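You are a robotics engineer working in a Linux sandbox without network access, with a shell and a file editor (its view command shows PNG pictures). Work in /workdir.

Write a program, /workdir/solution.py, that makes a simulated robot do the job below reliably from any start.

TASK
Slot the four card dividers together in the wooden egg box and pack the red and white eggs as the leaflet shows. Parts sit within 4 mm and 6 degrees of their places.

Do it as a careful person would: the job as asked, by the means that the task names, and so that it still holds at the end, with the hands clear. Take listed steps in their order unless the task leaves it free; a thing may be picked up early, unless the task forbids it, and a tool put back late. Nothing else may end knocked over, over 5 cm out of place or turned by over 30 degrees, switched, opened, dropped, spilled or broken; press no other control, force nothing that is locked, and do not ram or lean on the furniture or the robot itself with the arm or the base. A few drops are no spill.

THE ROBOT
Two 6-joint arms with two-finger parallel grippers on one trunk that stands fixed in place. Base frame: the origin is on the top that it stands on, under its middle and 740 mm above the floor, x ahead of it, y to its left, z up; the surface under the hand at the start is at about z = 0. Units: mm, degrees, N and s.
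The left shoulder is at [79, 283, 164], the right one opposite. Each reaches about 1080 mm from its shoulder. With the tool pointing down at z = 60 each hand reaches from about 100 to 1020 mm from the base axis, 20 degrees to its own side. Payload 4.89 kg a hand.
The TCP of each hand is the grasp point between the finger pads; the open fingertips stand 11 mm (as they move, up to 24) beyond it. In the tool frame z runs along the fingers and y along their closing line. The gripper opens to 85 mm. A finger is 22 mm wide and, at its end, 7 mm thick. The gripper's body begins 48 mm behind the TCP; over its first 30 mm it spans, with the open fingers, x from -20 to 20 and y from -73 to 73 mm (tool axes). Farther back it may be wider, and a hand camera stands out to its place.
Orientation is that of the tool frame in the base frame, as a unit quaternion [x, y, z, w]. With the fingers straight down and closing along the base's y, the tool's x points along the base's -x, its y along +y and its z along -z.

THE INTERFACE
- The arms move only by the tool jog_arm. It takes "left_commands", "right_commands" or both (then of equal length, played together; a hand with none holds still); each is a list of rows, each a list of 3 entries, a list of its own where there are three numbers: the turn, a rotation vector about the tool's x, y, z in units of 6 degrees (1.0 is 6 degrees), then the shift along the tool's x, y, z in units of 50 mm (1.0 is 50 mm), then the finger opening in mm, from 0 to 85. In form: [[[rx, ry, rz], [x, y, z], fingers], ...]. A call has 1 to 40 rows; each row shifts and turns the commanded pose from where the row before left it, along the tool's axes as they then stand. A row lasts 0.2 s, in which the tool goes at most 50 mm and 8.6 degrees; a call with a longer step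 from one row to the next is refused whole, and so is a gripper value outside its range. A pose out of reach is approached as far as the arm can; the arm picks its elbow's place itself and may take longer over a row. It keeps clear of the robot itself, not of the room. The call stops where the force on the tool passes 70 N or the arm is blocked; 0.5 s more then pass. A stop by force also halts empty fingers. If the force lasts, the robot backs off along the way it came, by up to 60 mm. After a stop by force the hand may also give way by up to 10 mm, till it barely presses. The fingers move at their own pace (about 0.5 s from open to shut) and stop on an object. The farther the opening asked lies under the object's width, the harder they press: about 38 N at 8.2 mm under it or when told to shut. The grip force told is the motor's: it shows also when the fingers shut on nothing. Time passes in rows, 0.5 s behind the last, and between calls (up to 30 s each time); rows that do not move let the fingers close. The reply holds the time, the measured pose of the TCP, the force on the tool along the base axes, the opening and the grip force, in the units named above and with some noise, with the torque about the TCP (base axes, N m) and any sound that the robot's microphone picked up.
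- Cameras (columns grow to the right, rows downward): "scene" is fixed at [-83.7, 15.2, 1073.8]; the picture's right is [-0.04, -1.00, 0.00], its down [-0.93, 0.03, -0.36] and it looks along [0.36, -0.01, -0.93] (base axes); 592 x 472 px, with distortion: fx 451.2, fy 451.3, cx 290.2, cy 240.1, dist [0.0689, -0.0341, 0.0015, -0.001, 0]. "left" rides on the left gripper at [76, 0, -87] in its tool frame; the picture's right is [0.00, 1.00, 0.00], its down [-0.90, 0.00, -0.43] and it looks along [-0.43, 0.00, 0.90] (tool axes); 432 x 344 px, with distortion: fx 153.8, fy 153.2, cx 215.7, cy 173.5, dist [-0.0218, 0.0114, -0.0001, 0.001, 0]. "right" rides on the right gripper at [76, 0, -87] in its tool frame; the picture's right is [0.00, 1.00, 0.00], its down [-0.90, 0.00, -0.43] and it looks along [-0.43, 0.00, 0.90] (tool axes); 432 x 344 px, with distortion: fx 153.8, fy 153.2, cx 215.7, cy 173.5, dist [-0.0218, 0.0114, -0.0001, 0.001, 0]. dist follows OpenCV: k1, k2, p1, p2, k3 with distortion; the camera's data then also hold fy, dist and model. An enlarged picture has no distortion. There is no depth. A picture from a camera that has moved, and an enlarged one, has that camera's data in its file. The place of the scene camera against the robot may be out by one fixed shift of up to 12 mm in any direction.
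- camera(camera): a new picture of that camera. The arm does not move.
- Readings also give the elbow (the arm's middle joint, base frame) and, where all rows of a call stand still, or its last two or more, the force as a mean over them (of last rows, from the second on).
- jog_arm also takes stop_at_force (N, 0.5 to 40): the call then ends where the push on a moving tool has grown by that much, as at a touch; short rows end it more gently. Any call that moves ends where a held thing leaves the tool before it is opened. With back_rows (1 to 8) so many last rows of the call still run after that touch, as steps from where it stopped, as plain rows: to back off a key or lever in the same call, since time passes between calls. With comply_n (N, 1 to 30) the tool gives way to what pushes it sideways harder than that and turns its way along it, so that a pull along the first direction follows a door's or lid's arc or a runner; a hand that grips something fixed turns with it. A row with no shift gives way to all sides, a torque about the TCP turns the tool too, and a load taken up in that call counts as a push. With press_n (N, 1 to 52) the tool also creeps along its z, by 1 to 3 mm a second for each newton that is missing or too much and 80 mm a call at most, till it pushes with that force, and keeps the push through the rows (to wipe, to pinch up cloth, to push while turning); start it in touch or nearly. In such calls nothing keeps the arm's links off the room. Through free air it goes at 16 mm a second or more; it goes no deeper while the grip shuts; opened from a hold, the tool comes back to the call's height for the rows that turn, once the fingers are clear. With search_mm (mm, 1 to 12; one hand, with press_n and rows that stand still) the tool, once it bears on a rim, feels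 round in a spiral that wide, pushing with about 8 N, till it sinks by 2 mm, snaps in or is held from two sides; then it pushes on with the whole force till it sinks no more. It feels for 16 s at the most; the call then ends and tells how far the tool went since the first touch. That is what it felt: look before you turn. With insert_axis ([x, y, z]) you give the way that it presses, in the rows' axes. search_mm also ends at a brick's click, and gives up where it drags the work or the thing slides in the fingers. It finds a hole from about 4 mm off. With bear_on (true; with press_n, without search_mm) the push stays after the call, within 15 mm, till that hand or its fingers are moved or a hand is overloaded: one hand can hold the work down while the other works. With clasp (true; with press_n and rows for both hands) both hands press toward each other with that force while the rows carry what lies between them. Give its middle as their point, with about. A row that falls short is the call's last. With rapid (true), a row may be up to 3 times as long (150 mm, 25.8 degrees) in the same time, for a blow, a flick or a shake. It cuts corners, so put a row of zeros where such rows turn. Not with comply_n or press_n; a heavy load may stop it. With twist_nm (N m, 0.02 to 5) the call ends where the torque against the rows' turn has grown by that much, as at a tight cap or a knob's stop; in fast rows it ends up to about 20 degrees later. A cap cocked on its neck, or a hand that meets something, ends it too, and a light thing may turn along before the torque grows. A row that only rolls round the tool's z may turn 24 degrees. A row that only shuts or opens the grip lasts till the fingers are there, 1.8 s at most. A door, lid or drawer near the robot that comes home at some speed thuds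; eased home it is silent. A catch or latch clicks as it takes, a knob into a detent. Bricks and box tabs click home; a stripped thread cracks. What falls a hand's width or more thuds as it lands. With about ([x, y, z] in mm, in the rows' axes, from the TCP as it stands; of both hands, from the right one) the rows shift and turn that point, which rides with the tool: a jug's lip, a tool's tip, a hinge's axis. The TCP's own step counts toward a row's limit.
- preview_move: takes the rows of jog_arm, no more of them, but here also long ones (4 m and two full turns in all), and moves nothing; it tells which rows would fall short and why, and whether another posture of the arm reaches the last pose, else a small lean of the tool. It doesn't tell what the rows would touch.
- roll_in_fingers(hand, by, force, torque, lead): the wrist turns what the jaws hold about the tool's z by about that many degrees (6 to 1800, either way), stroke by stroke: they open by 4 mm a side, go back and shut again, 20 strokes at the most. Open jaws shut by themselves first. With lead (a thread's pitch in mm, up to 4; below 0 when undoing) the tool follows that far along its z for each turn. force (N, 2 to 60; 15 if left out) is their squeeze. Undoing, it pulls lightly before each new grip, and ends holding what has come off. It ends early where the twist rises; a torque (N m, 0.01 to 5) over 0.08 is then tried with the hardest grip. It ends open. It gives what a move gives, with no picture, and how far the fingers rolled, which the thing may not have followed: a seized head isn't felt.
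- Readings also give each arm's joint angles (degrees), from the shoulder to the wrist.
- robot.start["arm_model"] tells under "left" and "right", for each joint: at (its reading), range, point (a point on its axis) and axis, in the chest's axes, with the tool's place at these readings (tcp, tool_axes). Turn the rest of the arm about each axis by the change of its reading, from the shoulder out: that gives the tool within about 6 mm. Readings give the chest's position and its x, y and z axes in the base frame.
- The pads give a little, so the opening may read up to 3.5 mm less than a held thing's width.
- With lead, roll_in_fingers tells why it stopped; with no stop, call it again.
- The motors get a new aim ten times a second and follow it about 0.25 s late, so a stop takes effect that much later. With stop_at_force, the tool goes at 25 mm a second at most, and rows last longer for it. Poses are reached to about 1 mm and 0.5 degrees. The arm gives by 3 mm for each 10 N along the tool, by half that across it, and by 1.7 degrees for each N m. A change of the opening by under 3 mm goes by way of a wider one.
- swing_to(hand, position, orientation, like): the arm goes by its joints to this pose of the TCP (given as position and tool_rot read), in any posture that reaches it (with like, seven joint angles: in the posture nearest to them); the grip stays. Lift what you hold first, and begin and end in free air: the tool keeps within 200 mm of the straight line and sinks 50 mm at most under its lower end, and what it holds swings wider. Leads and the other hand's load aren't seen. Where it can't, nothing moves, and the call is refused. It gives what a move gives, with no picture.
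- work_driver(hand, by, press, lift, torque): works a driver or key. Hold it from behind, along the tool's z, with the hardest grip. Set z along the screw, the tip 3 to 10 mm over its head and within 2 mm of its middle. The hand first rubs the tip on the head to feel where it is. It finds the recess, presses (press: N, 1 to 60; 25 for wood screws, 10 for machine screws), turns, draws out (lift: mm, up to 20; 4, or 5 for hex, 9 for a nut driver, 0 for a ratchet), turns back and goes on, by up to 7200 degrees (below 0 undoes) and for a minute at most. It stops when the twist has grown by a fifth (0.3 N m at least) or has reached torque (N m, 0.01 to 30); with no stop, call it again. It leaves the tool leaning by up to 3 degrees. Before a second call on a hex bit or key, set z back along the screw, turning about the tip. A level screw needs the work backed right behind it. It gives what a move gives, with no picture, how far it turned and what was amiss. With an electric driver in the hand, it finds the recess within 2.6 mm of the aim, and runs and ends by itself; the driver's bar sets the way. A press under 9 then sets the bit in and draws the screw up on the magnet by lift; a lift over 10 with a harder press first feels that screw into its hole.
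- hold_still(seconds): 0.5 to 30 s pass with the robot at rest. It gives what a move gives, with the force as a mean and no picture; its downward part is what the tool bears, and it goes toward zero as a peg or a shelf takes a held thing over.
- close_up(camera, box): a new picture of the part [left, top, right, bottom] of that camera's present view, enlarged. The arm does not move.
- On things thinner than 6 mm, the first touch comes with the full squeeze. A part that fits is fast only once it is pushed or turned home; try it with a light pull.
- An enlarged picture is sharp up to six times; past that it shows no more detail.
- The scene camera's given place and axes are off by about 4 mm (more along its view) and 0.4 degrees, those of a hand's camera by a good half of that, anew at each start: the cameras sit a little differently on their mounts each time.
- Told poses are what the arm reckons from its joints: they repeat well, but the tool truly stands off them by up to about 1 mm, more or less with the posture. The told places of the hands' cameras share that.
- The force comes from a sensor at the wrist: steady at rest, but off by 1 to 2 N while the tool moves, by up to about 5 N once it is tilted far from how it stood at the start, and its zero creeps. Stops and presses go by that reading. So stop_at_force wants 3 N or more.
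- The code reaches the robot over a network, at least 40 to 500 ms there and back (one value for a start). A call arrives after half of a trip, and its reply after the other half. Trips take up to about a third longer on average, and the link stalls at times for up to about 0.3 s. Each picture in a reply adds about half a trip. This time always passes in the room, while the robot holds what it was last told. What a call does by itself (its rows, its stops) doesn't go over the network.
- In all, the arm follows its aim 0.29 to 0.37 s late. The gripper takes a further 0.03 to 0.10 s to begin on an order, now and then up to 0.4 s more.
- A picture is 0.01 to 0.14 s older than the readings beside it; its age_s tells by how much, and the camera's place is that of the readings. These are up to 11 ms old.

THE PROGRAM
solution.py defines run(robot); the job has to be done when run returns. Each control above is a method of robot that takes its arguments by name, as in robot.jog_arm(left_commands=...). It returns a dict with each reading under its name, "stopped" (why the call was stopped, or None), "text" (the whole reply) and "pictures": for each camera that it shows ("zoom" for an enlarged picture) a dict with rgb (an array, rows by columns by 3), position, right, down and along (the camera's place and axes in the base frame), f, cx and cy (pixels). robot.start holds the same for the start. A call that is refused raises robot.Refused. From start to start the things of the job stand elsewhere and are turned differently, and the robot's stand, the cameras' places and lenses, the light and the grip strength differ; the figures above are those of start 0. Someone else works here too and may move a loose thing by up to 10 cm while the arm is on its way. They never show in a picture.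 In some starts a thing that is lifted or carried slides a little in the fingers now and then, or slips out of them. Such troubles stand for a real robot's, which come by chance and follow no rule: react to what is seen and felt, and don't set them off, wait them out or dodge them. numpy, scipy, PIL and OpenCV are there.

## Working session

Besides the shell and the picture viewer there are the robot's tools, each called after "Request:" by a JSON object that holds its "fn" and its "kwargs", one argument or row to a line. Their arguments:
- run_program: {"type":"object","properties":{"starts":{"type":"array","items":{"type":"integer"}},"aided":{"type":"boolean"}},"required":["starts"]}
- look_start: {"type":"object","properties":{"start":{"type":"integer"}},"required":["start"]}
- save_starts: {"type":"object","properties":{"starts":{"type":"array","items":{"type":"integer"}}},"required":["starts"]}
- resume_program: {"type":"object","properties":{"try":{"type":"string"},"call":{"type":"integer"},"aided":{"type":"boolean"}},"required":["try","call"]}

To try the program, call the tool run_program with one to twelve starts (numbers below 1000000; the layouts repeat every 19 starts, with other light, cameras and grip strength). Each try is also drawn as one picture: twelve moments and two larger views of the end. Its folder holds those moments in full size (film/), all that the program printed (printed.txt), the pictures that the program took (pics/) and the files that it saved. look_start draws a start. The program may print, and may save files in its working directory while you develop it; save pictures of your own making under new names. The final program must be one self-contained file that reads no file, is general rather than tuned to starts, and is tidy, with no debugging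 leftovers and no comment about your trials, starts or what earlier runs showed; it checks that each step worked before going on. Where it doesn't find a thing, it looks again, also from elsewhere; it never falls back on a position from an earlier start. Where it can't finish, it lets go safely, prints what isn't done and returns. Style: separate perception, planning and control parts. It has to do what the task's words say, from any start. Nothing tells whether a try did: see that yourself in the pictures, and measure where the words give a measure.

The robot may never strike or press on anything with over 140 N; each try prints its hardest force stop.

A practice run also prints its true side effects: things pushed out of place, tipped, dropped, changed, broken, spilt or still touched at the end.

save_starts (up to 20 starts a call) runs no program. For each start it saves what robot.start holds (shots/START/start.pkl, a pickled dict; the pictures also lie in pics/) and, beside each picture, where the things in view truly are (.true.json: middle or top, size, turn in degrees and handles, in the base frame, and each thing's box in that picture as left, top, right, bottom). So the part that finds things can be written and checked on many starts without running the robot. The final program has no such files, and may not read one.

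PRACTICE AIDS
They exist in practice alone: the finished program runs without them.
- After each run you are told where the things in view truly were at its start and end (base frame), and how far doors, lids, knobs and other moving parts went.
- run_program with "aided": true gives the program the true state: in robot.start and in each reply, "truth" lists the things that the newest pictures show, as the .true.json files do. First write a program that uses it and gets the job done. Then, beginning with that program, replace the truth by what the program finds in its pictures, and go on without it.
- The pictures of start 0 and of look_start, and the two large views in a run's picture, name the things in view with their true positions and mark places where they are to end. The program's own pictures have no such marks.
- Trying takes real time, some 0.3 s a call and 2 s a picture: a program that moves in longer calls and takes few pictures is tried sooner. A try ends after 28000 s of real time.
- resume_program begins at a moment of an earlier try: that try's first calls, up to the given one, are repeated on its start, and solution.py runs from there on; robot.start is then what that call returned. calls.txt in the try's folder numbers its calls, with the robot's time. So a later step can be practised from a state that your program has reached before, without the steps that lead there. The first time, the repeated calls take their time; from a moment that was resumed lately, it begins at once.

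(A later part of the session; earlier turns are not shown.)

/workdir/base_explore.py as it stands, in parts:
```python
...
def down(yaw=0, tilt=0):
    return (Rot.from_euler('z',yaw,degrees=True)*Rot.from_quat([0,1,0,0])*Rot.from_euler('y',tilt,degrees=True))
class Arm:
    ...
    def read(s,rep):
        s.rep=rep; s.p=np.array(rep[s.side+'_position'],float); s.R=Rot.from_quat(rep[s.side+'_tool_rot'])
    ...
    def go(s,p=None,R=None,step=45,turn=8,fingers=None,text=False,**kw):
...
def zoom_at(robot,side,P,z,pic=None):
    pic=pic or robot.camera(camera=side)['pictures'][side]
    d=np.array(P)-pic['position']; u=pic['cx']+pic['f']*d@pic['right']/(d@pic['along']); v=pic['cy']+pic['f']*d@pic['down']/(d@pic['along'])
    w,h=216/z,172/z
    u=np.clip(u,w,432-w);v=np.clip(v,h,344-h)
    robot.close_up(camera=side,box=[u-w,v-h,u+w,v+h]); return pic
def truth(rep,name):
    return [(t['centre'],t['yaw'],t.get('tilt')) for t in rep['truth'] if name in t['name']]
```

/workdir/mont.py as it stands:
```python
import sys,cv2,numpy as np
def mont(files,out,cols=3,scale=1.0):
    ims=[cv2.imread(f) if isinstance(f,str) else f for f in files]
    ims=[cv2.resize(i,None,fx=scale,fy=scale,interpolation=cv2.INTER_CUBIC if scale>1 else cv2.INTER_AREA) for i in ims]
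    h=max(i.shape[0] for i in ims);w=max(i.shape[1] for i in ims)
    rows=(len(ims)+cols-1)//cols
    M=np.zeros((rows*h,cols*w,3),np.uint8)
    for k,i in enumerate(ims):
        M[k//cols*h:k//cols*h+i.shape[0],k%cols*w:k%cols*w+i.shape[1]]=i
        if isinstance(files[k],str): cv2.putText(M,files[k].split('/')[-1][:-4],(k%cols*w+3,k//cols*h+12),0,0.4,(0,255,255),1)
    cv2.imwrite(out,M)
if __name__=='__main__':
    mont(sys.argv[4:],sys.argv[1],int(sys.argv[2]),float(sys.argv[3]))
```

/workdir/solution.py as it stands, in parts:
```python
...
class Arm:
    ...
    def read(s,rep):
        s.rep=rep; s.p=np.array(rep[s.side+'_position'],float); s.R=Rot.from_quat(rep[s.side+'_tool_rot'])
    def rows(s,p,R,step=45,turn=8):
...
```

View /workdir/tmp/a.png

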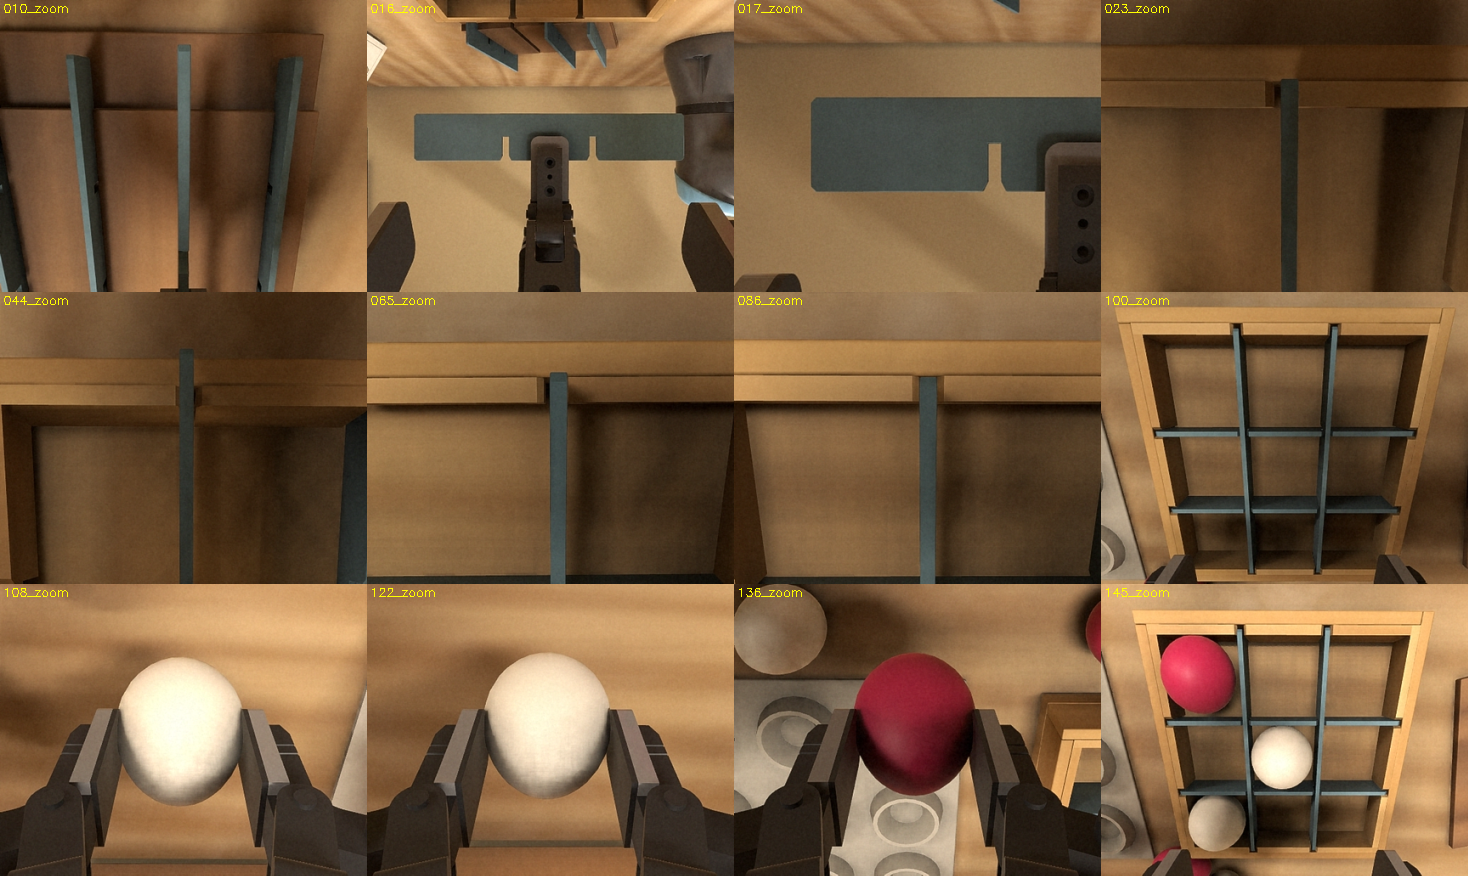

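```bash
cd /workdir
cat base_explore.py > solution.py; cat >> solution.py <<'EOF'
import io,contextlib
def run(robot):
  L=Arm(robot,'left'); R=Arm(robot,'right')
  with contextlib.redirect_stdout(io.StringIO()):
    L.go([450,480,350],down(0)); R.go([380,-120,150],down(45))
    rng=np.random.default_rng(0); data=[]
    def sample(A,O,n,lo,hi,yaw0):
        for i in range(n):
            p=rng.uniform(lo,hi); a=rng.uniform(0,6.283); t=rng.choice([0,rng.uniform(0,60),rng.uniform(0,60)])
            Rg=Rot.from_rotvec([t*np.cos(a),t*np.sin(a),0],degrees=True)*down(yaw0+rng.uniform(-150,150))
            rows=A.rows(p,Rg,np.linalg.norm(p-A.cp)/39.5,30)
            rep=robot.preview_move(**{A.side+'_commands':rows})
            data.append((A.side,A.cp,A.cR.as_matrix(),rows,O.cp,O.cR.as_matrix(),rep['text']))
    sample(R,L,70,[20,-450,30],[260,-150,120],45)
    sample(R,L,60,[0,-120,30],[130,150,250],45)
    sample(R,L,30,[100,200,30],[400,450,120],45)
    R.go([380,-120,300],down(0)); R.go([500,-450,300]); R.go([330,-750,300],down(0))
    L.go([380,120,300],down(-45));L.go([380,120,150],down(-45))
    sample(L,R,40,[100,200,30],[300,450,120],-45)
    sample(L,R,80,[0,-450,30],[250,50,120],-45)
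    pickle.dump(data,open('prev.pkl','wb'))
    L.go([60,220,110],down(-110,-55)); zoom_at(robot,'left',[0,0,100],2)
    L.go([250,50,150],down(-170,-55)); zoom_at(robot,'left',[0,0,100],2)
    L.go([330,160,160],down(0,0),fingers=50)
    R.go([500,-450,300]); R.go([330,-200,300],down(90,0))
    R.go([330,-20,230],down(90,-64.5))
    zoom_at(robot,'right',[310,160,220],3)
    L.go(R=down(-90,0)); zoom_at(robot,'right',[330,160,220],3)
    L.go(fingers=3); zoom_at(robot,'right',[330,160,220],3)
    L.go([450,480,350],down(0)); R.go([380,-120,200],down(0))
  # egg with the tip toward +x, tilt 115
  c=np.array([481,-219,21.]); Rg=down(0,55); z=Rg.apply([0,0,1]); print(z)
  g=c-14*z
  R.go(g+[0,0,80],Rg,fingers=62); R.go(g,step=5,stop_at_force=8); R.go(fingers=35); R.go(g+[0,0,80],step=15)
  zoom_at(robot,'right',R.p+14*z,3)
  s=np.array([480,-200,29.])
  for extra in (0,10,15,20,25):
      Rp=down(0,55-115+extra); zp=Rp.apply([0,0,1]); g=s-14*zp
      if extra==0: R.go(g+[0,0,80],Rp)
      R.go(g+[0,0,8],Rp,step=15); R.go(g-[0,0,4],step=1,stop_at_force=3); print(truth(R.rep,'red')[3:4],truth(robot.camera(camera='scene'),'red')[3:4])
      R.go(fingers=62); robot.hold_still(seconds=2);print(truth(robot.camera(camera='scene'),'red')[3:4])
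      Rp=down(0,55-115); zp=Rp.apply([0,0,1]); g=s-14*zp
      with contextlib.redirect_stdout(io.StringIO()):
          R.go(g,Rp); R.go(fingers=35); R.go(g+[0,0,10])
EOF
```

```text
(no output)
```

Request:
{"fn": "run_program", "kwargs": {
  "starts": [12],
  "aided": true
}}

```text
start 12: the program ran to its end; ended at 187 s after 359 calls; force stops 0; side effects: egg broken; picture: runs/009_start12/film.png
truly, at the start (base frame, mm): wooden egg box middle [302.0, 90.0, 21.0], turned -90.0 degrees; card divider middle [244.0, 317.0, 22.0], turned -76.0 degrees; card divider middle [285.0, 327.0, 22.0], turned -76.0 degrees; card divider middle [326.0, 337.0, 22.0], turned -76.0 degrees; card divider middle [367.0, 346.0, 22.0], turned -76.0 degrees; red salted egg middle [171.0, -78.0, 29.0], turned -21.0 degrees; red salted egg middle [246.0, -326.0, 29.0], turned -94.0 degrees; red salted egg middle [164.0, 35.0, 29.0], turned 53.0 degrees; red salted egg middle [481.0, -219.0, 21.0], turned 73.0 degrees; red salted egg middle [418.0, -11.0, 20.0], turned -179.0 degrees; white boiled egg middle [540.0, -136.0, 29.0], turned -36.0 degrees; white boiled egg middle [447.0, 28.0, 29.0], turned 82.0 degrees; white boiled egg middle [162.0, -148.0, 29.0], turned 83.0 degrees; white boiled egg middle [563.0, -293.0, 29.0], turned -26.0 degrees; egg leaflet middle [608.0, 189.0, 133.0], turned -94.0 degrees; pulp egg tray middle [312.0, -155.0, 8.0], turned -90.0 degrees
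truly, at the end (base frame, mm): wooden egg box middle [302.0, 90.0, 21.0], turned -90.0 degrees; card divider middle [244.0, 317.0, 22.0], turned -76.0 degrees; card divider middle [285.0, 327.0, 22.0], turned -76.0 degrees; card divider middle [326.0, 337.0, 22.0], turned -76.0 degrees; card divider middle [367.0, 346.0, 22.0], turned -76.0 degrees; red salted egg middle [171.0, -78.0, 29.0], turned -21.0 degrees; red salted egg middle [164.0, 35.0, 29.0], turned 53.0 degrees; red salted egg middle [456.0, -199.0, 20.0], turned 89.0 degrees; red salted egg middle [418.0, -11.0, 20.0], turned -179.0 degrees; white boiled egg middle [540.0, -136.0, 29.0], turned -36.0 degrees; white boiled egg middle [447.0, 28.0, 29.0], turned 82.0 degrees; white boiled egg middle [162.0, -148.0, 29.0], turned 83.0 degrees; white boiled egg middle [563.0, -293.0, 29.0], turned -26.0 degrees; pulp egg tray middle [312.0, -155.0, 8.0], turned -90.0 degrees; yellow t-shirt middle [343.0, -437.0, 32.0], its own corners (two of the hem, then the upper outer ends) [[347.0, -516.0, 1.0], [339.0, -444.0, 1.0], [441.0, -388.0, 1.0], [266.0, -492.0, 1.0]], the middle of its top edge [365.0, -353.0, 5.0], 21% lying open; divider block middle [305.0, 332.0, 8.0], turned -76.0 degrees
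5)]
right go [ 470.1 -200.    46.9] err [-0.   0.7  0. ] [ 0.21  0.18 -0.09] [-0.8, 1.4, -0.7] [-0.04, -0.12, -0.13] 34.8 0.0 148.4 ['the right forearm leant on something, up to 15 N', 'hardest press of base, trunk or arm so far: 80 N', 'stops so far: 7']
right go [ 470.1 -200.    34.9] err [-0.3  0.2  0.8] [ 0.11  0.03 -0.04] [-0.4, 1.1, 0.6] [-0.02, 0.0, -0.1] 34.8 0.6 152.1 ['hardest press of base, trunk or arm so far: 80 N', 'stops so far: 7', 'stopped in row 12 (right hand): the force on the tool changed by as much as was asked; the commanded pose now ']
[([449.0, -199.0, 21.0], 82.0, 101)] [([449.0, -199.0, 21.0], 82.0, 101)]
right go [ 469.8 -199.8   35.7] err [ 0.   0.  -0.1] [0. 0. 0.] [-0.5, 1.4, 0.4] [-0.05, 0.01, -0.11] 61.9 0.1 153.6 ['hardest press of base, trunk or arm so far: 80 N', 'stops so far: 7']
[([454.0, -199.0, 20.0], 89.0, 91)]
right go [ 471.   -200.     47.72] err [-0.3  -0.3   0.18] [ 0.11  0.13 -0.04] [-0.2, 0.7, -0.3] [0.0, -0.01, -0.06] 34.8 0.0 162.3 ['hardest press of base, trunk or arm so far: 109 N', 'stops so far: 8']
right go [ 471.   -200.     35.72] err [ 0.2  -0.2   2.98] [ 0.11 -0.12 -0.04] [-0.5, 0.6, -0.2] [0.01, -0.03, -0.03] 35.2 0.9 165.2 ['hardest press of base, trunk or arm so far: 109 N', 'stops so far: 8', 'stopped in row 11 (right hand): the force on the tool changed by as much as was asked; the commanded pose now ']
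[([453.0, -200.0, 20.0], 89.0, 91)] [([453.0, -200.0, 21.0], 89.0, 91)]
right go [ 471.2 -200.2   38.7] err [0.1 0.  0.1] [0. 0. 0.] [-0.5, 0.7, 0.0] [0.0, -0.03, -0.04] 61.9 0.0 166.8 ['hardest press of base, trunk or arm so far: 109 N', 'stops so far: 8']
[([453.0, -200.0, 20.0], 89.0, 91)]
right go [ 471.97 -200.     48.47] err [-0.37  0.1  -0.77] [-0.11  0.06  0.03] [-0.3, 0.9, -0.2] [-0.02, -0.01, -0.07] 34.8 0.0 175.3 ['hardest press of base, trunk or arm so far: 111 N', 'stops so far: 9']
right go [ 471.97 -200.     36.47] err [0.03 0.1  6.13] [-0.11  0.06  0.03] [-0.5, 0.6, 0.5] [0.0, 0.02, -0.03] 34.8 0.1 177.6 ['hardest press of base, trunk or arm so far: 111 N', 'stops so far: 9', 'stopped in row 8 (right hand): the force on the tool changed by as much as was asked; the commanded pose now l']
[([456.0, -199.0, 20.0], 89.0, 91)] [([456.0, -199.0, 20.0], 89.0, 91)]
right go [ 472.  -199.9   42.6] err [0.  0.  0.1] [0. 0. 0.] [-0.5, 0.9, 0.6] [-0.03, 0.02, -0.05] 61.9 0.0 179.1 ['hardest press of base, trunk or arm so far: 111 N', 'stops so far: 9']
[([456.0, -199.0, 20.0], 89.0, 91)]
```

```bash
cd /workdir; d=$(ls -d runs/* | tail -1); cut -c1-200 $d/printed.txt | sed 's/  */ /g' | head -16; python3 mont.py tmp/a.png 3 1.15 $(ls $d/pics/*zoom*.png)
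```

```text
[-0.82 0. -0.57]
right go [ 492.47 -219. 109.03] err [-16.07 2.8 3.77] [0.26 0.9 0. ] [-1.7, -2.4, 0.6] [0.16, -0.16, -0.28] 61.9 0.0 110.3 ['the right wrist leant on something, up to 35 N', 'hardest press o
right go [ 492.47 -219. 29.03] err [-15.07 0.9 17.97] [0. 0.51 0. ] [-1.6, -2.2, 0.7] [0.14, -0.19, -0.25] 61.9 0.1 115.2 ['the right wrist leant on something, up to 74 N', 'hardest press o
right go [ 477.4 -218.1 47. ] err [0. 0. 0.1] [0. 0.1 0. ] [-1.3, -2.1, 0.3] [0.14, -0.12, -0.25] 37.9 11.9 116.4 ['hardest press of base, trunk or arm so far: 69 N', 'stops so far: 2']
right go [ 492.47 -219. 109.03] err [-4.47 0.4 -0.83] [ 0.05 -0.82 -0.1 ] [-1.2, -2.3, -0.3] [0.13, -0.1, -0.29] 37.9 11.8 118.2 ['the right wrist leant on something, up to 51 N', 'hardest press 
right go [ 467.88 -200. 116. ] err [ 22.22 -18.5 -8.1 ] [ -0.02 -113.49 -0.3 ] [-2.0, -2.0, 0.7] [0.12, -0.28, -0.24] 37.6 11.6 119.8 ['the right wrist leant on something, up to 62 N', 'harde
right go [ 467.88 -200. 44. ] err [ 1.92 -1.7 8.1 ] [ 0.14 -7.64 -0.21] [-1.0, 1.2, -0.8] [0.01, -0.05, -0.13] 37.6 10.8 123.7 ['the right forearm leant on something, up to 220 N', 'hardest pre
right go [ 467.88 -200. 32. ] err [0.42 0.1 9.1 ] [ 0.05 -0.05 0.1 ] [-0.2, 1.6, -0.8] [-0.02, 0.01, -0.16] 37.6 11.1 127.4 ['the right forearm leant on something, up to 81 N', 'hardest press o
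[([494.0, -200.0, 52.0], 126.0, 8)] [([494.0, -200.0, 52.0], 126.0, 8)]
right go [ 468.3 -199.9 41.1] err [-0.2 0.1 0. ] [0. 0.15 0. ] [-0.3, 1.2, -0.6] [0.01, -0.08, -0.11] 61.9 0.0 128.9 ['the right forearm leant on something, up to 38 N', 'hardest press of base,
[([491.0, -200.0, 29.0], 126.0, 0)]
right go [ 469.28 -200. 46. ] err [-0.58 -0.4 1.3 ] [0. 0.05 0. ] [-1.2, 2.0, 2.6] [0.04, -0.1, -0.11] 35.5 2.5 137.0 ['hardest press of base, trunk or arm so far: 80 N', 'stops so far: 6']
right go [ 469.28 -200. 34. ] err [-0.68 -0.5 12.9 ] [0. 0.05 0. ] [-0.7, 1.0, 0.1] [0.03, -0.01, -0.09] 36.0 3.3 138.4 ['hardest press of base, trunk or arm so far: 80 N', 'stops so far: 6',
[([495.0, -200.0, 29.0], 123.0, 24)] [([495.0, -200.0, 29.0], 123.0, 24)]
right go [ 468.6 -200.5 46.9] err [0. 0. 0.] [0. 0. 0.] [-0.9, 1.2, -0.1] [0.0, -0.07, -0.12] 62.8 0.1 139.9 ['hardest press of base, trunk or arm so far: 80 N', 'stops so far: 6']
[([452.0, -200.0, 21.0], 73.0, 115)]
```

View /workdir/tmp/a.png

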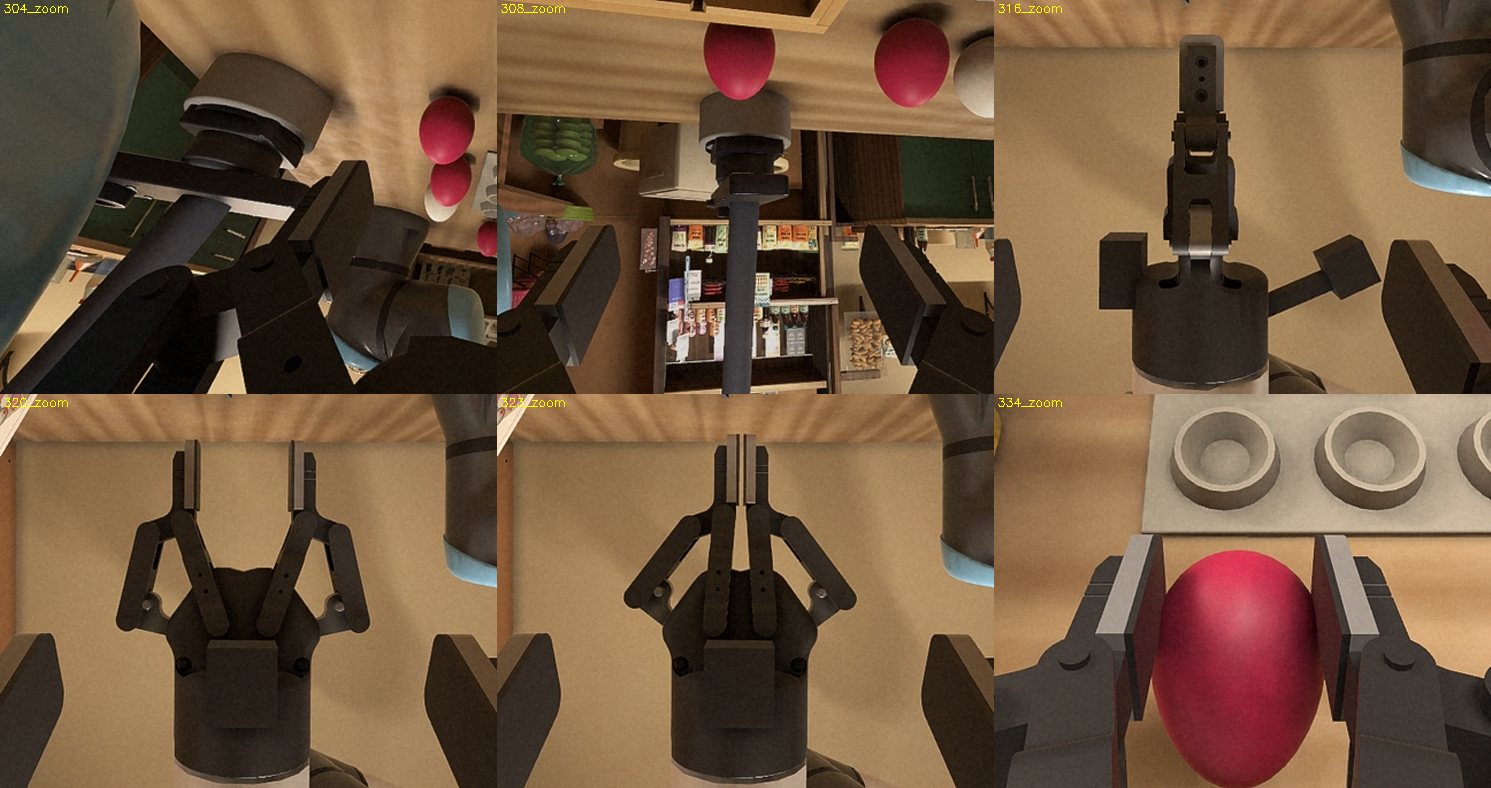

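```bash
cd /workdir
cat > util.py <<'EOF'
import json,glob,cv2,numpy as np
def load(path):
    d=json.load(open(path[:-4]+'.json')); d={k:(np.array(v,float) if isinstance(v,list) else v) for k,v in d.items()}
    d['rgb']=cv2.imread(path)[:,:,::-1].copy(); return d
def pics(run): return sorted(glob.glob(run+'/pics/*.png'),key=lambda f:int(f.split('/')[-1].split('_')[0]))
def survey(s): return glob.glob(f'runs/00[67]_start{s}')[0]
def ray(p,u,v):
    d=p['along']+(u-p['cx'])/p['f']*p['right']+(v-p['cy'])/p['f']*p['down']; return d/np.linalg.norm(d)
def tri(*obs):
    A=np.zeros((3,3));b=np.zeros(3)
    for p,u,v in obs:
        d=ray(p,u,v);M=np.eye(3)-np.outer(d,d);A+=M;b+=M@p['position']
    return np.linalg.solve(A,b)
def proj(p,P):
    d=P-p['position']; z=d@p['along']; x=d@p['right']/z; y=d@p['down']/z
    if 'dist' in p:
        k1,k2,p1,p2,_=p['dist']; r=x*x+y*y; s=1+k1*r+k2*r*r
        x,y=x*s+2*p1*x*y+p2*(r+2*x*x),y*s+p1*(r+2*y*y)+2*p2*x*y
    return np.stack([p['cx']+p['f']*x,p['cy']+p.get('fy',p['f'])*y],-1)
EOF
python3 - <<'EOF'
from util import *
from mont import mont
np.set_printoptions(precision=1,suppress=True)
a=load('runs/009_start12/pics/304_zoom.png');b=load('runs/009_start12/pics/308_zoom.png')
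def on(p,u,v,ax,val):
    d=ray(p,u/1.15,v/1.15); return p['position']+d*(val-p['position'][ax])/d[ax]
print('bracket',on(a,290,219,1,20),on(a,300,187,1,20),on(a,118,155,1,20),'base',on(a,333,95,1,0),on(a,217,57,1,0),on(a,315,150,1,0),'pole',on(a,200,205,1,0),on(a,75,330,1,0))
print(on(b,720-497,180,0,70),on(b,787-497,200,0,70),on(b,700-497,110,0,0),on(b,790-497,110,0,0),on(b,727-497,300,0,-30),on(b,753-497,300,0,-30))
ims=[]
X,Y=np.meshgrid(np.arange(860,-20,-4.),np.arange(900,-700,-4.),indexing='ij')
for s in range(19):
    f=pics(survey(s)); out=[]
    for k in (3,5):
        p=load(f[k]); uv=proj(p,np.stack([X,Y,X*0],-1)).astype(np.float32)
        out.append(cv2.remap(p['rgb'][:,:,::-1].copy(),uv,None,cv2.INTER_LINEAR))
    im=np.where((Y>0)[...,None],out[0],out[1]).copy()
    for x in (600,700,800): cv2.line(im,(0,(860-x)//4),(400,(860-x)//4),(0,255,0),1)
    for y in (600,700,800): cv2.line(im,((900-y)//4,100),((900-y)//4,220),(0,255,0),1)
    cv2.putText(im,str(s),(370,210),0,.5,(0,255,255),1); ims.append(im)
mont(ims,'tmp/a.png',4)
EOF
```

```text
bracket [ 68.   20.  111.7] [65.1 20.  88.2] [-68.5  20.   88. ] base [48.6  0.  -6.8] [-69.4   0.  -24.9] [54.7  0.  49.8] pole [ -8.4   0.  109. ] [-36.7   0.  193.9]
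[70.  36.  93.3] [ 70.  -23.2 109.3] [ 0.  50.5  6.8] [  0.  -51.2   0.2] [-30.   15.  210.4] [-30.  -14.  211.3]
```

View /workdir/tmp/a.png

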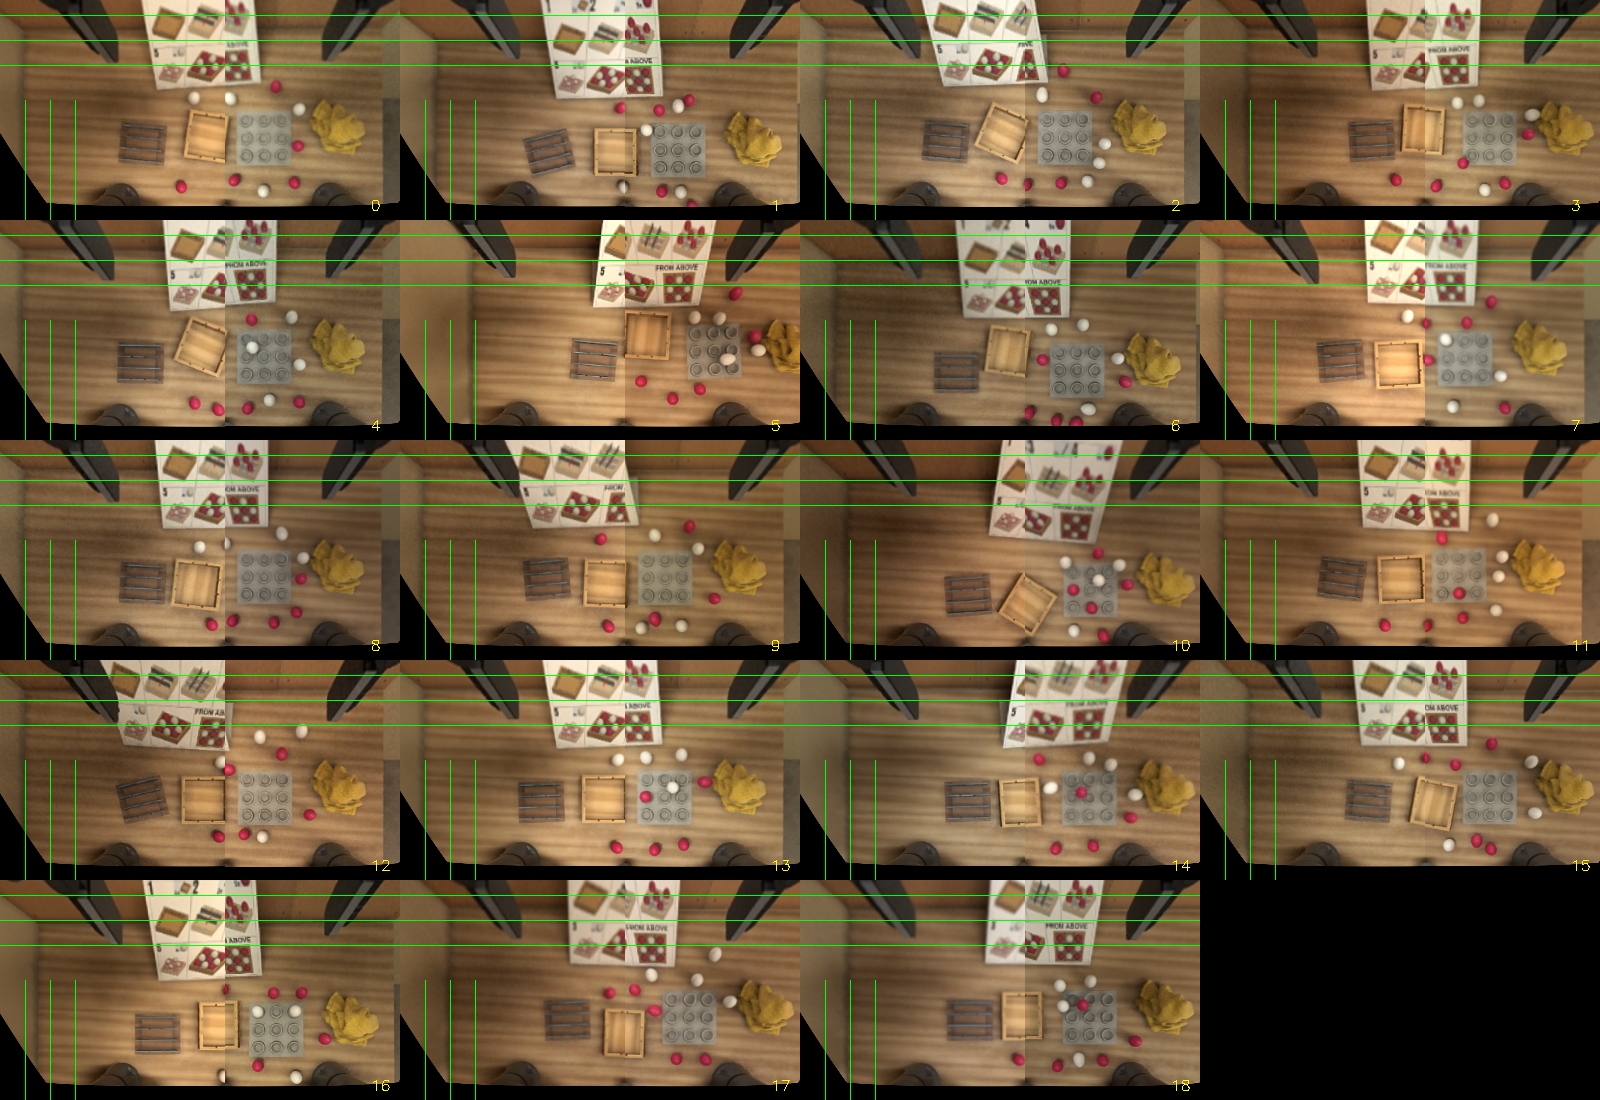

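```bash
cd /workdir; mkdir -p parts
cat > parts/10_geometry.py <<'EOF'
"""Slot four card dividers into the wooden egg box and pack the eggs as the leaflet shows.

The file has five parts: geometry, perception, planning, control and the job itself.
Lengths are in mm, forces in N and angles in degrees; places are in the base frame.
"""
import itertools
from dataclasses import dataclass, field, replace

import cv2
import numpy as np
from scipy import ndimage
from scipy.optimize import least_squares
from scipy.spatial.transform import Rotation

# =============================================================================
# Geometry
# =============================================================================

UP = np.array([0.0, 0.0, 1.0])

BOX_OUTER, BOX_INNER = 88.5, 76.5       # half widths
BOX_FLOOR, BOX_RIM = 14.0, 42.0         # heights
GROOVE_OFFSET, GROOVE_END, GROOVE_HALF_WIDTH = 26.0, 81.5, 2.0
CELL_PITCH = 52.0

CARD_HALF_LENGTH, CARD_HEIGHT, CARD_THICKNESS = 80.5, 28.0, 3.0
RACK_CARD_TOP, RACK_HEIGHT = 36.0, 16.0

EGG_HALF_LENGTH, EGG_RADIUS, EGG_TAPER = 29.0, 21.4, 0.12
TRAY_PLATE, TRAY_CUPS = 4.0, 16.0       # heights

LEAFLET_WIDTH, LEAFLET_LENGTH, LEAFLET_LEAN, LEAFLET_DEPTH = 420.0, 297.0, 28.0, 193.0

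PAD_HALF_WIDTH = 11.0
CAMERA_IN_TOOL = np.array([76.0, 0.0, -87.0])


def unit(v):
    return v / np.maximum(np.linalg.norm(v, axis=-1, keepdims=True), 1e-9)


def heading(angle):
    """The level unit vector at this angle from the base's x."""
    return np.array([np.cos(np.radians(angle)), np.sin(np.radians(angle)), 0.0])


def bearing(v):
    return float(np.degrees(np.arctan2(v[1], v[0])))


def wrap(angle, period=360.0):
    return (angle + period / 2) % period - period / 2


def angle_between(a, b):
    return float(np.degrees(np.arccos(np.clip(unit(a) @ unit(b), -1, 1))))


def turn(rotation_vector):
    return Rotation.from_rotvec(rotation_vector, degrees=True).as_matrix()


def turn_vector(matrix):
    return Rotation.from_matrix(matrix).as_rotvec(degrees=True)


def turn_onto(a, b):
    """The shortest rotation that takes direction a to direction b."""
    return turn(unit(np.cross(a, b)) * angle_between(a, b))


def pointing_down(yaw, pitch=0.0):
    """Tool axes with the fingers down; the hand camera then looks toward heading(yaw)."""
    return turn(UP * yaw) @ np.diag([-1.0, 1.0, -1.0]) @ turn([0.0, pitch, 0.0])


def fingertip_reach(opening):
    """How far the fingertips stand beyond the TCP."""
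    return float(np.interp(opening, [0, 20, 42, 60, 73, 85], [24.5, 24.3, 22.3, 19.0, 15.5, 11.0]))


@dataclass(frozen=True, eq=False)
class Pose:
    """A frame: its origin, and its axes as the columns of a matrix."""
    origin: np.ndarray
    axes: np.ndarray

    @staticmethod
    def level(x, y, yaw, z=0.0):
        return Pose(np.array([x, y, z], float), turn(UP * yaw))

    @property
    def yaw(self):
        return bearing(self.axes[:, 0])

    def to_world(self, points):
        return np.asarray(points, float) @ self.axes.T + self.origin

    def to_local(self, points):
        return (np.asarray(points, float) - self.origin) @ self.axes

    def shifted(self, shift):
        return Pose(self.origin + shift, self.axes)

    def inverse(self):
        return Pose(-self.origin @ self.axes, self.axes.T)

    def __matmul__(self, other):
        return Pose(self.to_world(other.origin), self.axes @ other.axes)


def _egg_spheres():
    """The egg as a row of inscribed spheres: places along its axis, and radii."""
    t = np.cos(np.linspace(0, np.pi, 400))
    height, radius = EGG_HALF_LENGTH * t, EGG_RADIUS * np.sqrt(1 - t * t) * (1 - EGG_TAPER * t)
    places = np.linspace(-10.0, 17.0, 19)
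    return places, np.hypot(height - places[:, None], radius).min(axis=1)


EGG_SPHERE_PLACES, EGG_SPHERE_RADII = _egg_spheres()


@dataclass(frozen=True, eq=False)
class Egg:
    """An egg; its axis runs from the blunt end to the tip."""
    colour: str
    centre: np.ndarray
    axis: np.ndarray

    @property
    def tilt(self):
        return angle_between(self.axis, UP)

    @property
    def spheres(self):
        return self.centre + EGG_SPHERE_PLACES[:, None] * self.axis

    @property
    def belly(self):
        """The middle of its widest ring."""
        return self.spheres[np.argmax(EGG_SPHERE_RADII)]

    @property
    def foot(self):
        """The height of its lowest point."""
        return float((self.spheres[:, 2] - EGG_SPHERE_RADII).min())

    def moved(self, pose):
        return Egg(self.colour, pose.to_world(self.centre), pose.axes @ self.axis)

    def resting_on(self, height):
        return replace(self, centre=self.centre + UP * (height - self.foot))


EOF
cat > parts/30_arm_model.py <<'EOF'
# =============================================================================
# Planning: the robot's shape
# =============================================================================

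SHOULDER = np.array([60.0, -420.0, 164.0])      # of the right arm; the left one is its mirror image
UPPER_ARM, FOREARM, WRIST_LINK, TOOL_LENGTH = 425.0, 392.0, 100.0, 242.0
UPPER_ARM_OFFSET, FOREARM_OFFSET, WRIST_OFFSET = 138.0, 7.0, 134.0
JOINT_LOW = np.array([-165.0, -90.0, 12.0, -60.0, 18.0, -171.0])
JOINT_HIGH = np.array([165.0, 108.0, 161.0, 268.0, 162.0, 171.0])
MIRROR = {"right": np.array([1.0, 1.0, 1.0]), "left": np.array([1.0, -1.0, 1.0])}


def dot(a, b):
    return np.einsum("...i,...i->...", a, b)


def rod_distance(points, start, end, radius):
    """Distance of points from a rod with round ends."""
    along = end - start
    share = np.clip(dot(points - start, along) / dot(along, along), 0, 1)
    return np.linalg.norm(points - start - share[..., None] * along, axis=-1) - radius


def block_distance(points, centre, half_size):
    """Signed distance of points from a block along the axes."""
    excess = np.abs(points - centre) - half_size
    return np.linalg.norm(np.maximum(excess, 0), axis=-1) + np.minimum(excess.max(axis=-1), 0)


def post_distance(points):
    """Distance from the post that stands between the arms."""
    foot = np.maximum(np.linalg.norm(points[..., :2], axis=-1) - 51, points[..., 2] - 50)
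    bracket = block_distance(points, [0, 0, 100], [71, 34, 13])
    neck = rod_distance(points, UP * 50, UP * 80, 42)
    pole = rod_distance(points, np.array([-8.0, 0, 110]), np.array([-270.0, 0, 900]), 18)
    return np.minimum.reduce([foot, bracket, neck, pole])


class Posture:
    """Joint angles and links of one arm for a list of tool poses, with the elbow up."""

    def __init__(self, side, poses):
        mirror = MIRROR[side]
        self.origins = np.array([pose.origin for pose in poses])
        self.axes = np.array([pose.axes for pose in poses])
        tool_x, tool_z = self.axes[:, :, 0] * mirror, self.axes[:, :, 2] * mirror
        wrist = self.origins * mirror - TOOL_LENGTH * tool_z
        x, y, _ = (wrist - SHOULDER).T
        swing = np.arctan2(y, x) - np.arcsin(np.minimum(WRIST_OFFSET / np.hypot(x, y), 1))
        outward = np.stack([np.cos(swing), np.sin(swing), np.zeros_like(swing)], axis=-1)
        inward = np.cross(UP, outward)
        link = unit(np.cross(tool_z, inward))
        knuckle = wrist - WRIST_LINK * link
        out, rise = dot(knuckle - SHOULDER, outward), knuckle[:, 2] - SHOULDER[2]
        cosine = (out ** 2 + rise ** 2 - UPPER_ARM ** 2 - FOREARM ** 2) / (2 * UPPER_ARM * FOREARM)
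        bend = np.arccos(np.clip(cosine, -1, 1))
        lean = np.arctan2(out, rise) - np.arctan2(FOREARM * np.sin(bend), UPPER_ARM + FOREARM * np.cos(bend))
        nod = lean + bend + np.arctan2(link[:, 2], dot(link, outward))
        roll = np.arctan2(dot(np.cross(tool_x, link), tool_z), -dot(link, tool_x))
        self.joints = np.degrees(np.stack([swing, lean, bend, nod, np.arccos(dot(tool_z, inward)), roll], axis=-1))
        self.in_range = ((self.joints > JOINT_LOW) & (self.joints < JOINT_HIGH)).all(axis=1)
        self.in_range &= np.hypot(x, y) > WRIST_OFFSET + 25

        elbow = SHOULDER + UPPER_ARM * (np.sin(lean)[:, None] * outward + np.cos(lean)[:, None] * UP)
        forearm_end = knuckle - (WRIST_OFFSET - FOREARM_OFFSET) * inward
        hub = np.broadcast_to(SHOULDER, wrist.shape)
        rods = {
            "foot": (hub - UP * 164, hub - UP * 150, 76),
            "column": (hub - UP * 150, hub + UP * 20, 62),
            "shoulder": (hub + 38 * inward, hub + 158 * inward, 62),
            "upper arm": (hub + UPPER_ARM_OFFSET * inward, elbow + UPPER_ARM_OFFSET * inward, 52),
            "elbow": (elbow + 20 * inward, elbow + 150 * inward, 60),
            "forearm": (elbow + FOREARM_OFFSET * inward, forearm_end, 42),
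            "wrist 1": (forearm_end - 20 * inward, knuckle, 42),
            "wrist 2": (knuckle - 20 * link, wrist, 42),
            "wrist 3": (wrist - 20 * tool_z, wrist + 70 * tool_z, 42),
        }
        self.rods = {name: ((a * mirror)[:, None], (b * mirror)[:, None], r) for name, (a, b, r) in rods.items()}

    def link_spheres(self, names):
        """Centres (pose, sphere, 3) and radii of spheres strung along these links."""
        centres, radii = [], []
        for name in names:
            start, end, radius = self.rods[name]
            count = int(np.linalg.norm(end[0] - start[0]) / 35) + 2
            centres.append(start + np.linspace(0, 1, count)[:, None] * (end - start))
            radii += [radius + 3] * count
        return np.concatenate(centres, axis=1), np.array(radii)

    def carried(self, points):
        """Where points of the tool frame lie at each pose."""
        return np.einsum("nij,kj->nki", self.axes, points) + self.origins[:, None]

    def distance(self, points, names=None):
        return np.minimum.reduce([rod_distance(points, *self.rods[name]) for name in names or self.rods])


def finger_spheres(opening):
    """Rows of x, y, z and radius that cover the pads and their carriers, in the tool frame."""
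    face, tip = opening / 2, fingertip_reach(opening)
    rows = [(x, face + y, tip - back, 1.0) for x in (-10, -5, 0, 5, 10) for y in (1, 6.5)
            for back in (1, 7, 14, 22, 30, 37)]
    rows += [(x, face + 10, tip - back, 4.0) for x in (-3.5, 3.5) for back in (10, 18, 26, 34)]
    rows += [(x, face + y, tip - 47, 8.0) for x in (-7, 7) for y in (8, 17, 26)]
    return np.concatenate([np.array(rows), np.array(rows) * [1, -1, 1, 1]])


def hand_spheres(opening):
    """The same for the finger linkage, the gripper's body and its camera."""
    face, tip = opening / 2, fingertip_reach(opening)
    knee = np.array([min(56 + face / 3, 62), -63 - 0.55 * face])
    rows = [(x, y, z, 10.0) for x in (-10, 10) for y, z in np.linspace([face + 24, tip - 52], knee, 4)]
    rows += [(0, 22, -72, 25.0), (-42, 7, -90, 15.0), (-42, 7, -110, 15.0), (81, 6, -97, 20.0)]
    middle = [(0, 0, -68, 22.0), (0, 0, -110, 41.0), (0, 0, -140, 41.0), (52, 0, -110, 12.0)]
    return np.concatenate([np.array(rows), np.array(rows) * [1, -1, 1, 1], middle])


EOF
cat > t_prev.py <<'EOF'
import pickle,re
exec(open('parts/10_geometry.py').read());exec(open('parts/30_arm_model.py').read())
np.set_printoptions(precision=0,suppress=True,linewidth=200)
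print(Posture('left',[Pose(np.array([329.8,330.7,249.6]),pointing_down(0,25.5))]).joints, '[-6.9, -16.0, 115.0, 73.8, 93.0, -6.2]')
res={}
for side,cp,cR,rows,op,oR,text in pickle.load(open('runs/009_start12/prev.pkl','rb')):
    P=[];p=Pose(cp,cR)
    for r in rows: p=p@Pose(np.array(r[1])*50,turn(np.array(r[0])*6));P.append(p)
    m=re.search(r'\(rows? (\d+)[^:]*: ([^;]*)',text); k=int(m.group(1))-1 if m else len(P)
    po=Posture(side,P); ot=Posture('left' if side=='right' else 'right',[Pose(op,oR)])
    hs=np.concatenate([hand_spheres(85),finger_spheres(85)]); H=po.carried(hs[:,:3]); W,wr=po.link_spheres(['wrist 1','wrist 2','wrist 3']); A,ar=po.link_spheres(['upper arm','elbow','forearm'])
    c={}
    for n in ['foot','column','shoulder','upper arm','forearm']:
        c['hand-'+n]=(po.distance(H,[n])-hs[:,3]).min(1)
        if n!='forearm': c['wrist-'+n]=(po.distance(W,[n])-wr).min(1)
    for n,(X,r) in dict(hand=(H,hs[:,3]),wrist=(W,wr),arm=(A,ar)).items():
        c[n+'-post']=(post_distance(X)-r).min(1); c[n+'-other']=(ot.distance(X)-r).min(1)
    if m:
        n=min(c,key=lambda n:c[n][k])
        res.setdefault((m.group(2)[:40],n if po.in_range[k] else 'range'),[]).append(round(c[n][k]))
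    else:
        n=min(c,key=lambda n:c[n].min()); res.setdefault(('ok',n),[]).append(round(c[n].min()))
for k,v in sorted(res.items()): print(k,sorted(v)[:8] if k[0]=='ok' else sorted(v))
EOF
python3 t_prev.py
```

```text
[[ -7. -16. 115.  74.  93.  -6.]] [-6.9, -16.0, 115.0, 73.8, 93.0, -6.2]
('joint 3 at its end (1 is at the shoulder', 'range') [36]
('joint 6 at its end (1 is at the shoulder', 'range') [71, 101, 101]
('ok', 'hand-column') [48]
('ok', 'hand-foot') [65]
('ok', 'hand-forearm') [1, 11, 14, 51, 52, 53, 56, 68]
('ok', 'hand-other') [10, 25, 33, 37, 51, 53, 58, 77]
('ok', 'hand-post') [-21, -17, -16, -14, -13, -11, -10, -6]
('ok', 'hand-shoulder') [26, 28, 32, 35, 35, 36, 40, 41]
('ok', 'wrist-other') [-8, -5, 21, 29, 34, 42]
('ok', 'wrist-post') [21]
('ok', 'wrist-upper arm') [38, 47, 48, 49, 57, 73, 76, 100]
("the arm can't take that pose from this p", 'range') [14]
('the arm would meet the other arm', 'hand-other') [-11, -10, -9, -7, -7, -6, -6, -6, -4, -1, -1, 0, 1, 2, 2, 3, 3, 4, 5, 8, 8, 9, 9, 10, 10, 11, 12, 12, 26, 27]
('the arm would meet the other arm', 'wrist-other') [-18, -17, -12, -10, -9, -8, -5, -5, -5, -5, -4, 3, 3, 3, 4, 5, 5, 6, 7, 8, 10, 10, 11, 13, 13, 23]
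("the arm would meet the robot's body", 'hand-column') [13]
("the arm would meet the robot's body", 'hand-foot') [15]
("the arm would meet the robot's body", 'hand-forearm') [26]
("the arm would meet the robot's body", 'hand-post') [-26, -25, -23, -21, -19, -18, -17, -17, -16, -16, -16, -15, -15, -14, -11, -7, -7, -5, -5, -3, -2, -1, -1, 2, 2, 4, 5, 7, 9, 9]
("the arm would meet the robot's body", 'hand-shoulder') [-16, -8, 0, 1, 2, 2, 2, 3, 4, 4, 5, 5, 5, 6, 6, 8, 8, 9, 9, 9, 10, 10, 10, 10, 11, 11, 11, 12, 14, 14, 14, 14, 14, 14, 15, 15, 15, 16, 16, 17, 17, 19, 21, 21, 21, 21, 22, 24]
("the arm would meet the robot's body", 'range') [8, 9, 22]
("the arm would meet the robot's body", 'wrist-column') [27, 27]
("the arm would meet the robot's body", 'wrist-post') [-3, -1, 5, 6, 10, 10, 13, 14, 16, 19, 19]
("the arm would meet the robot's body", 'wrist-shoulder') [15]
("the arm would meet the robot's body", 'wrist-upper arm') [11, 13, 15, 15, 17, 19, 21, 21, 22, 23, 23]
```

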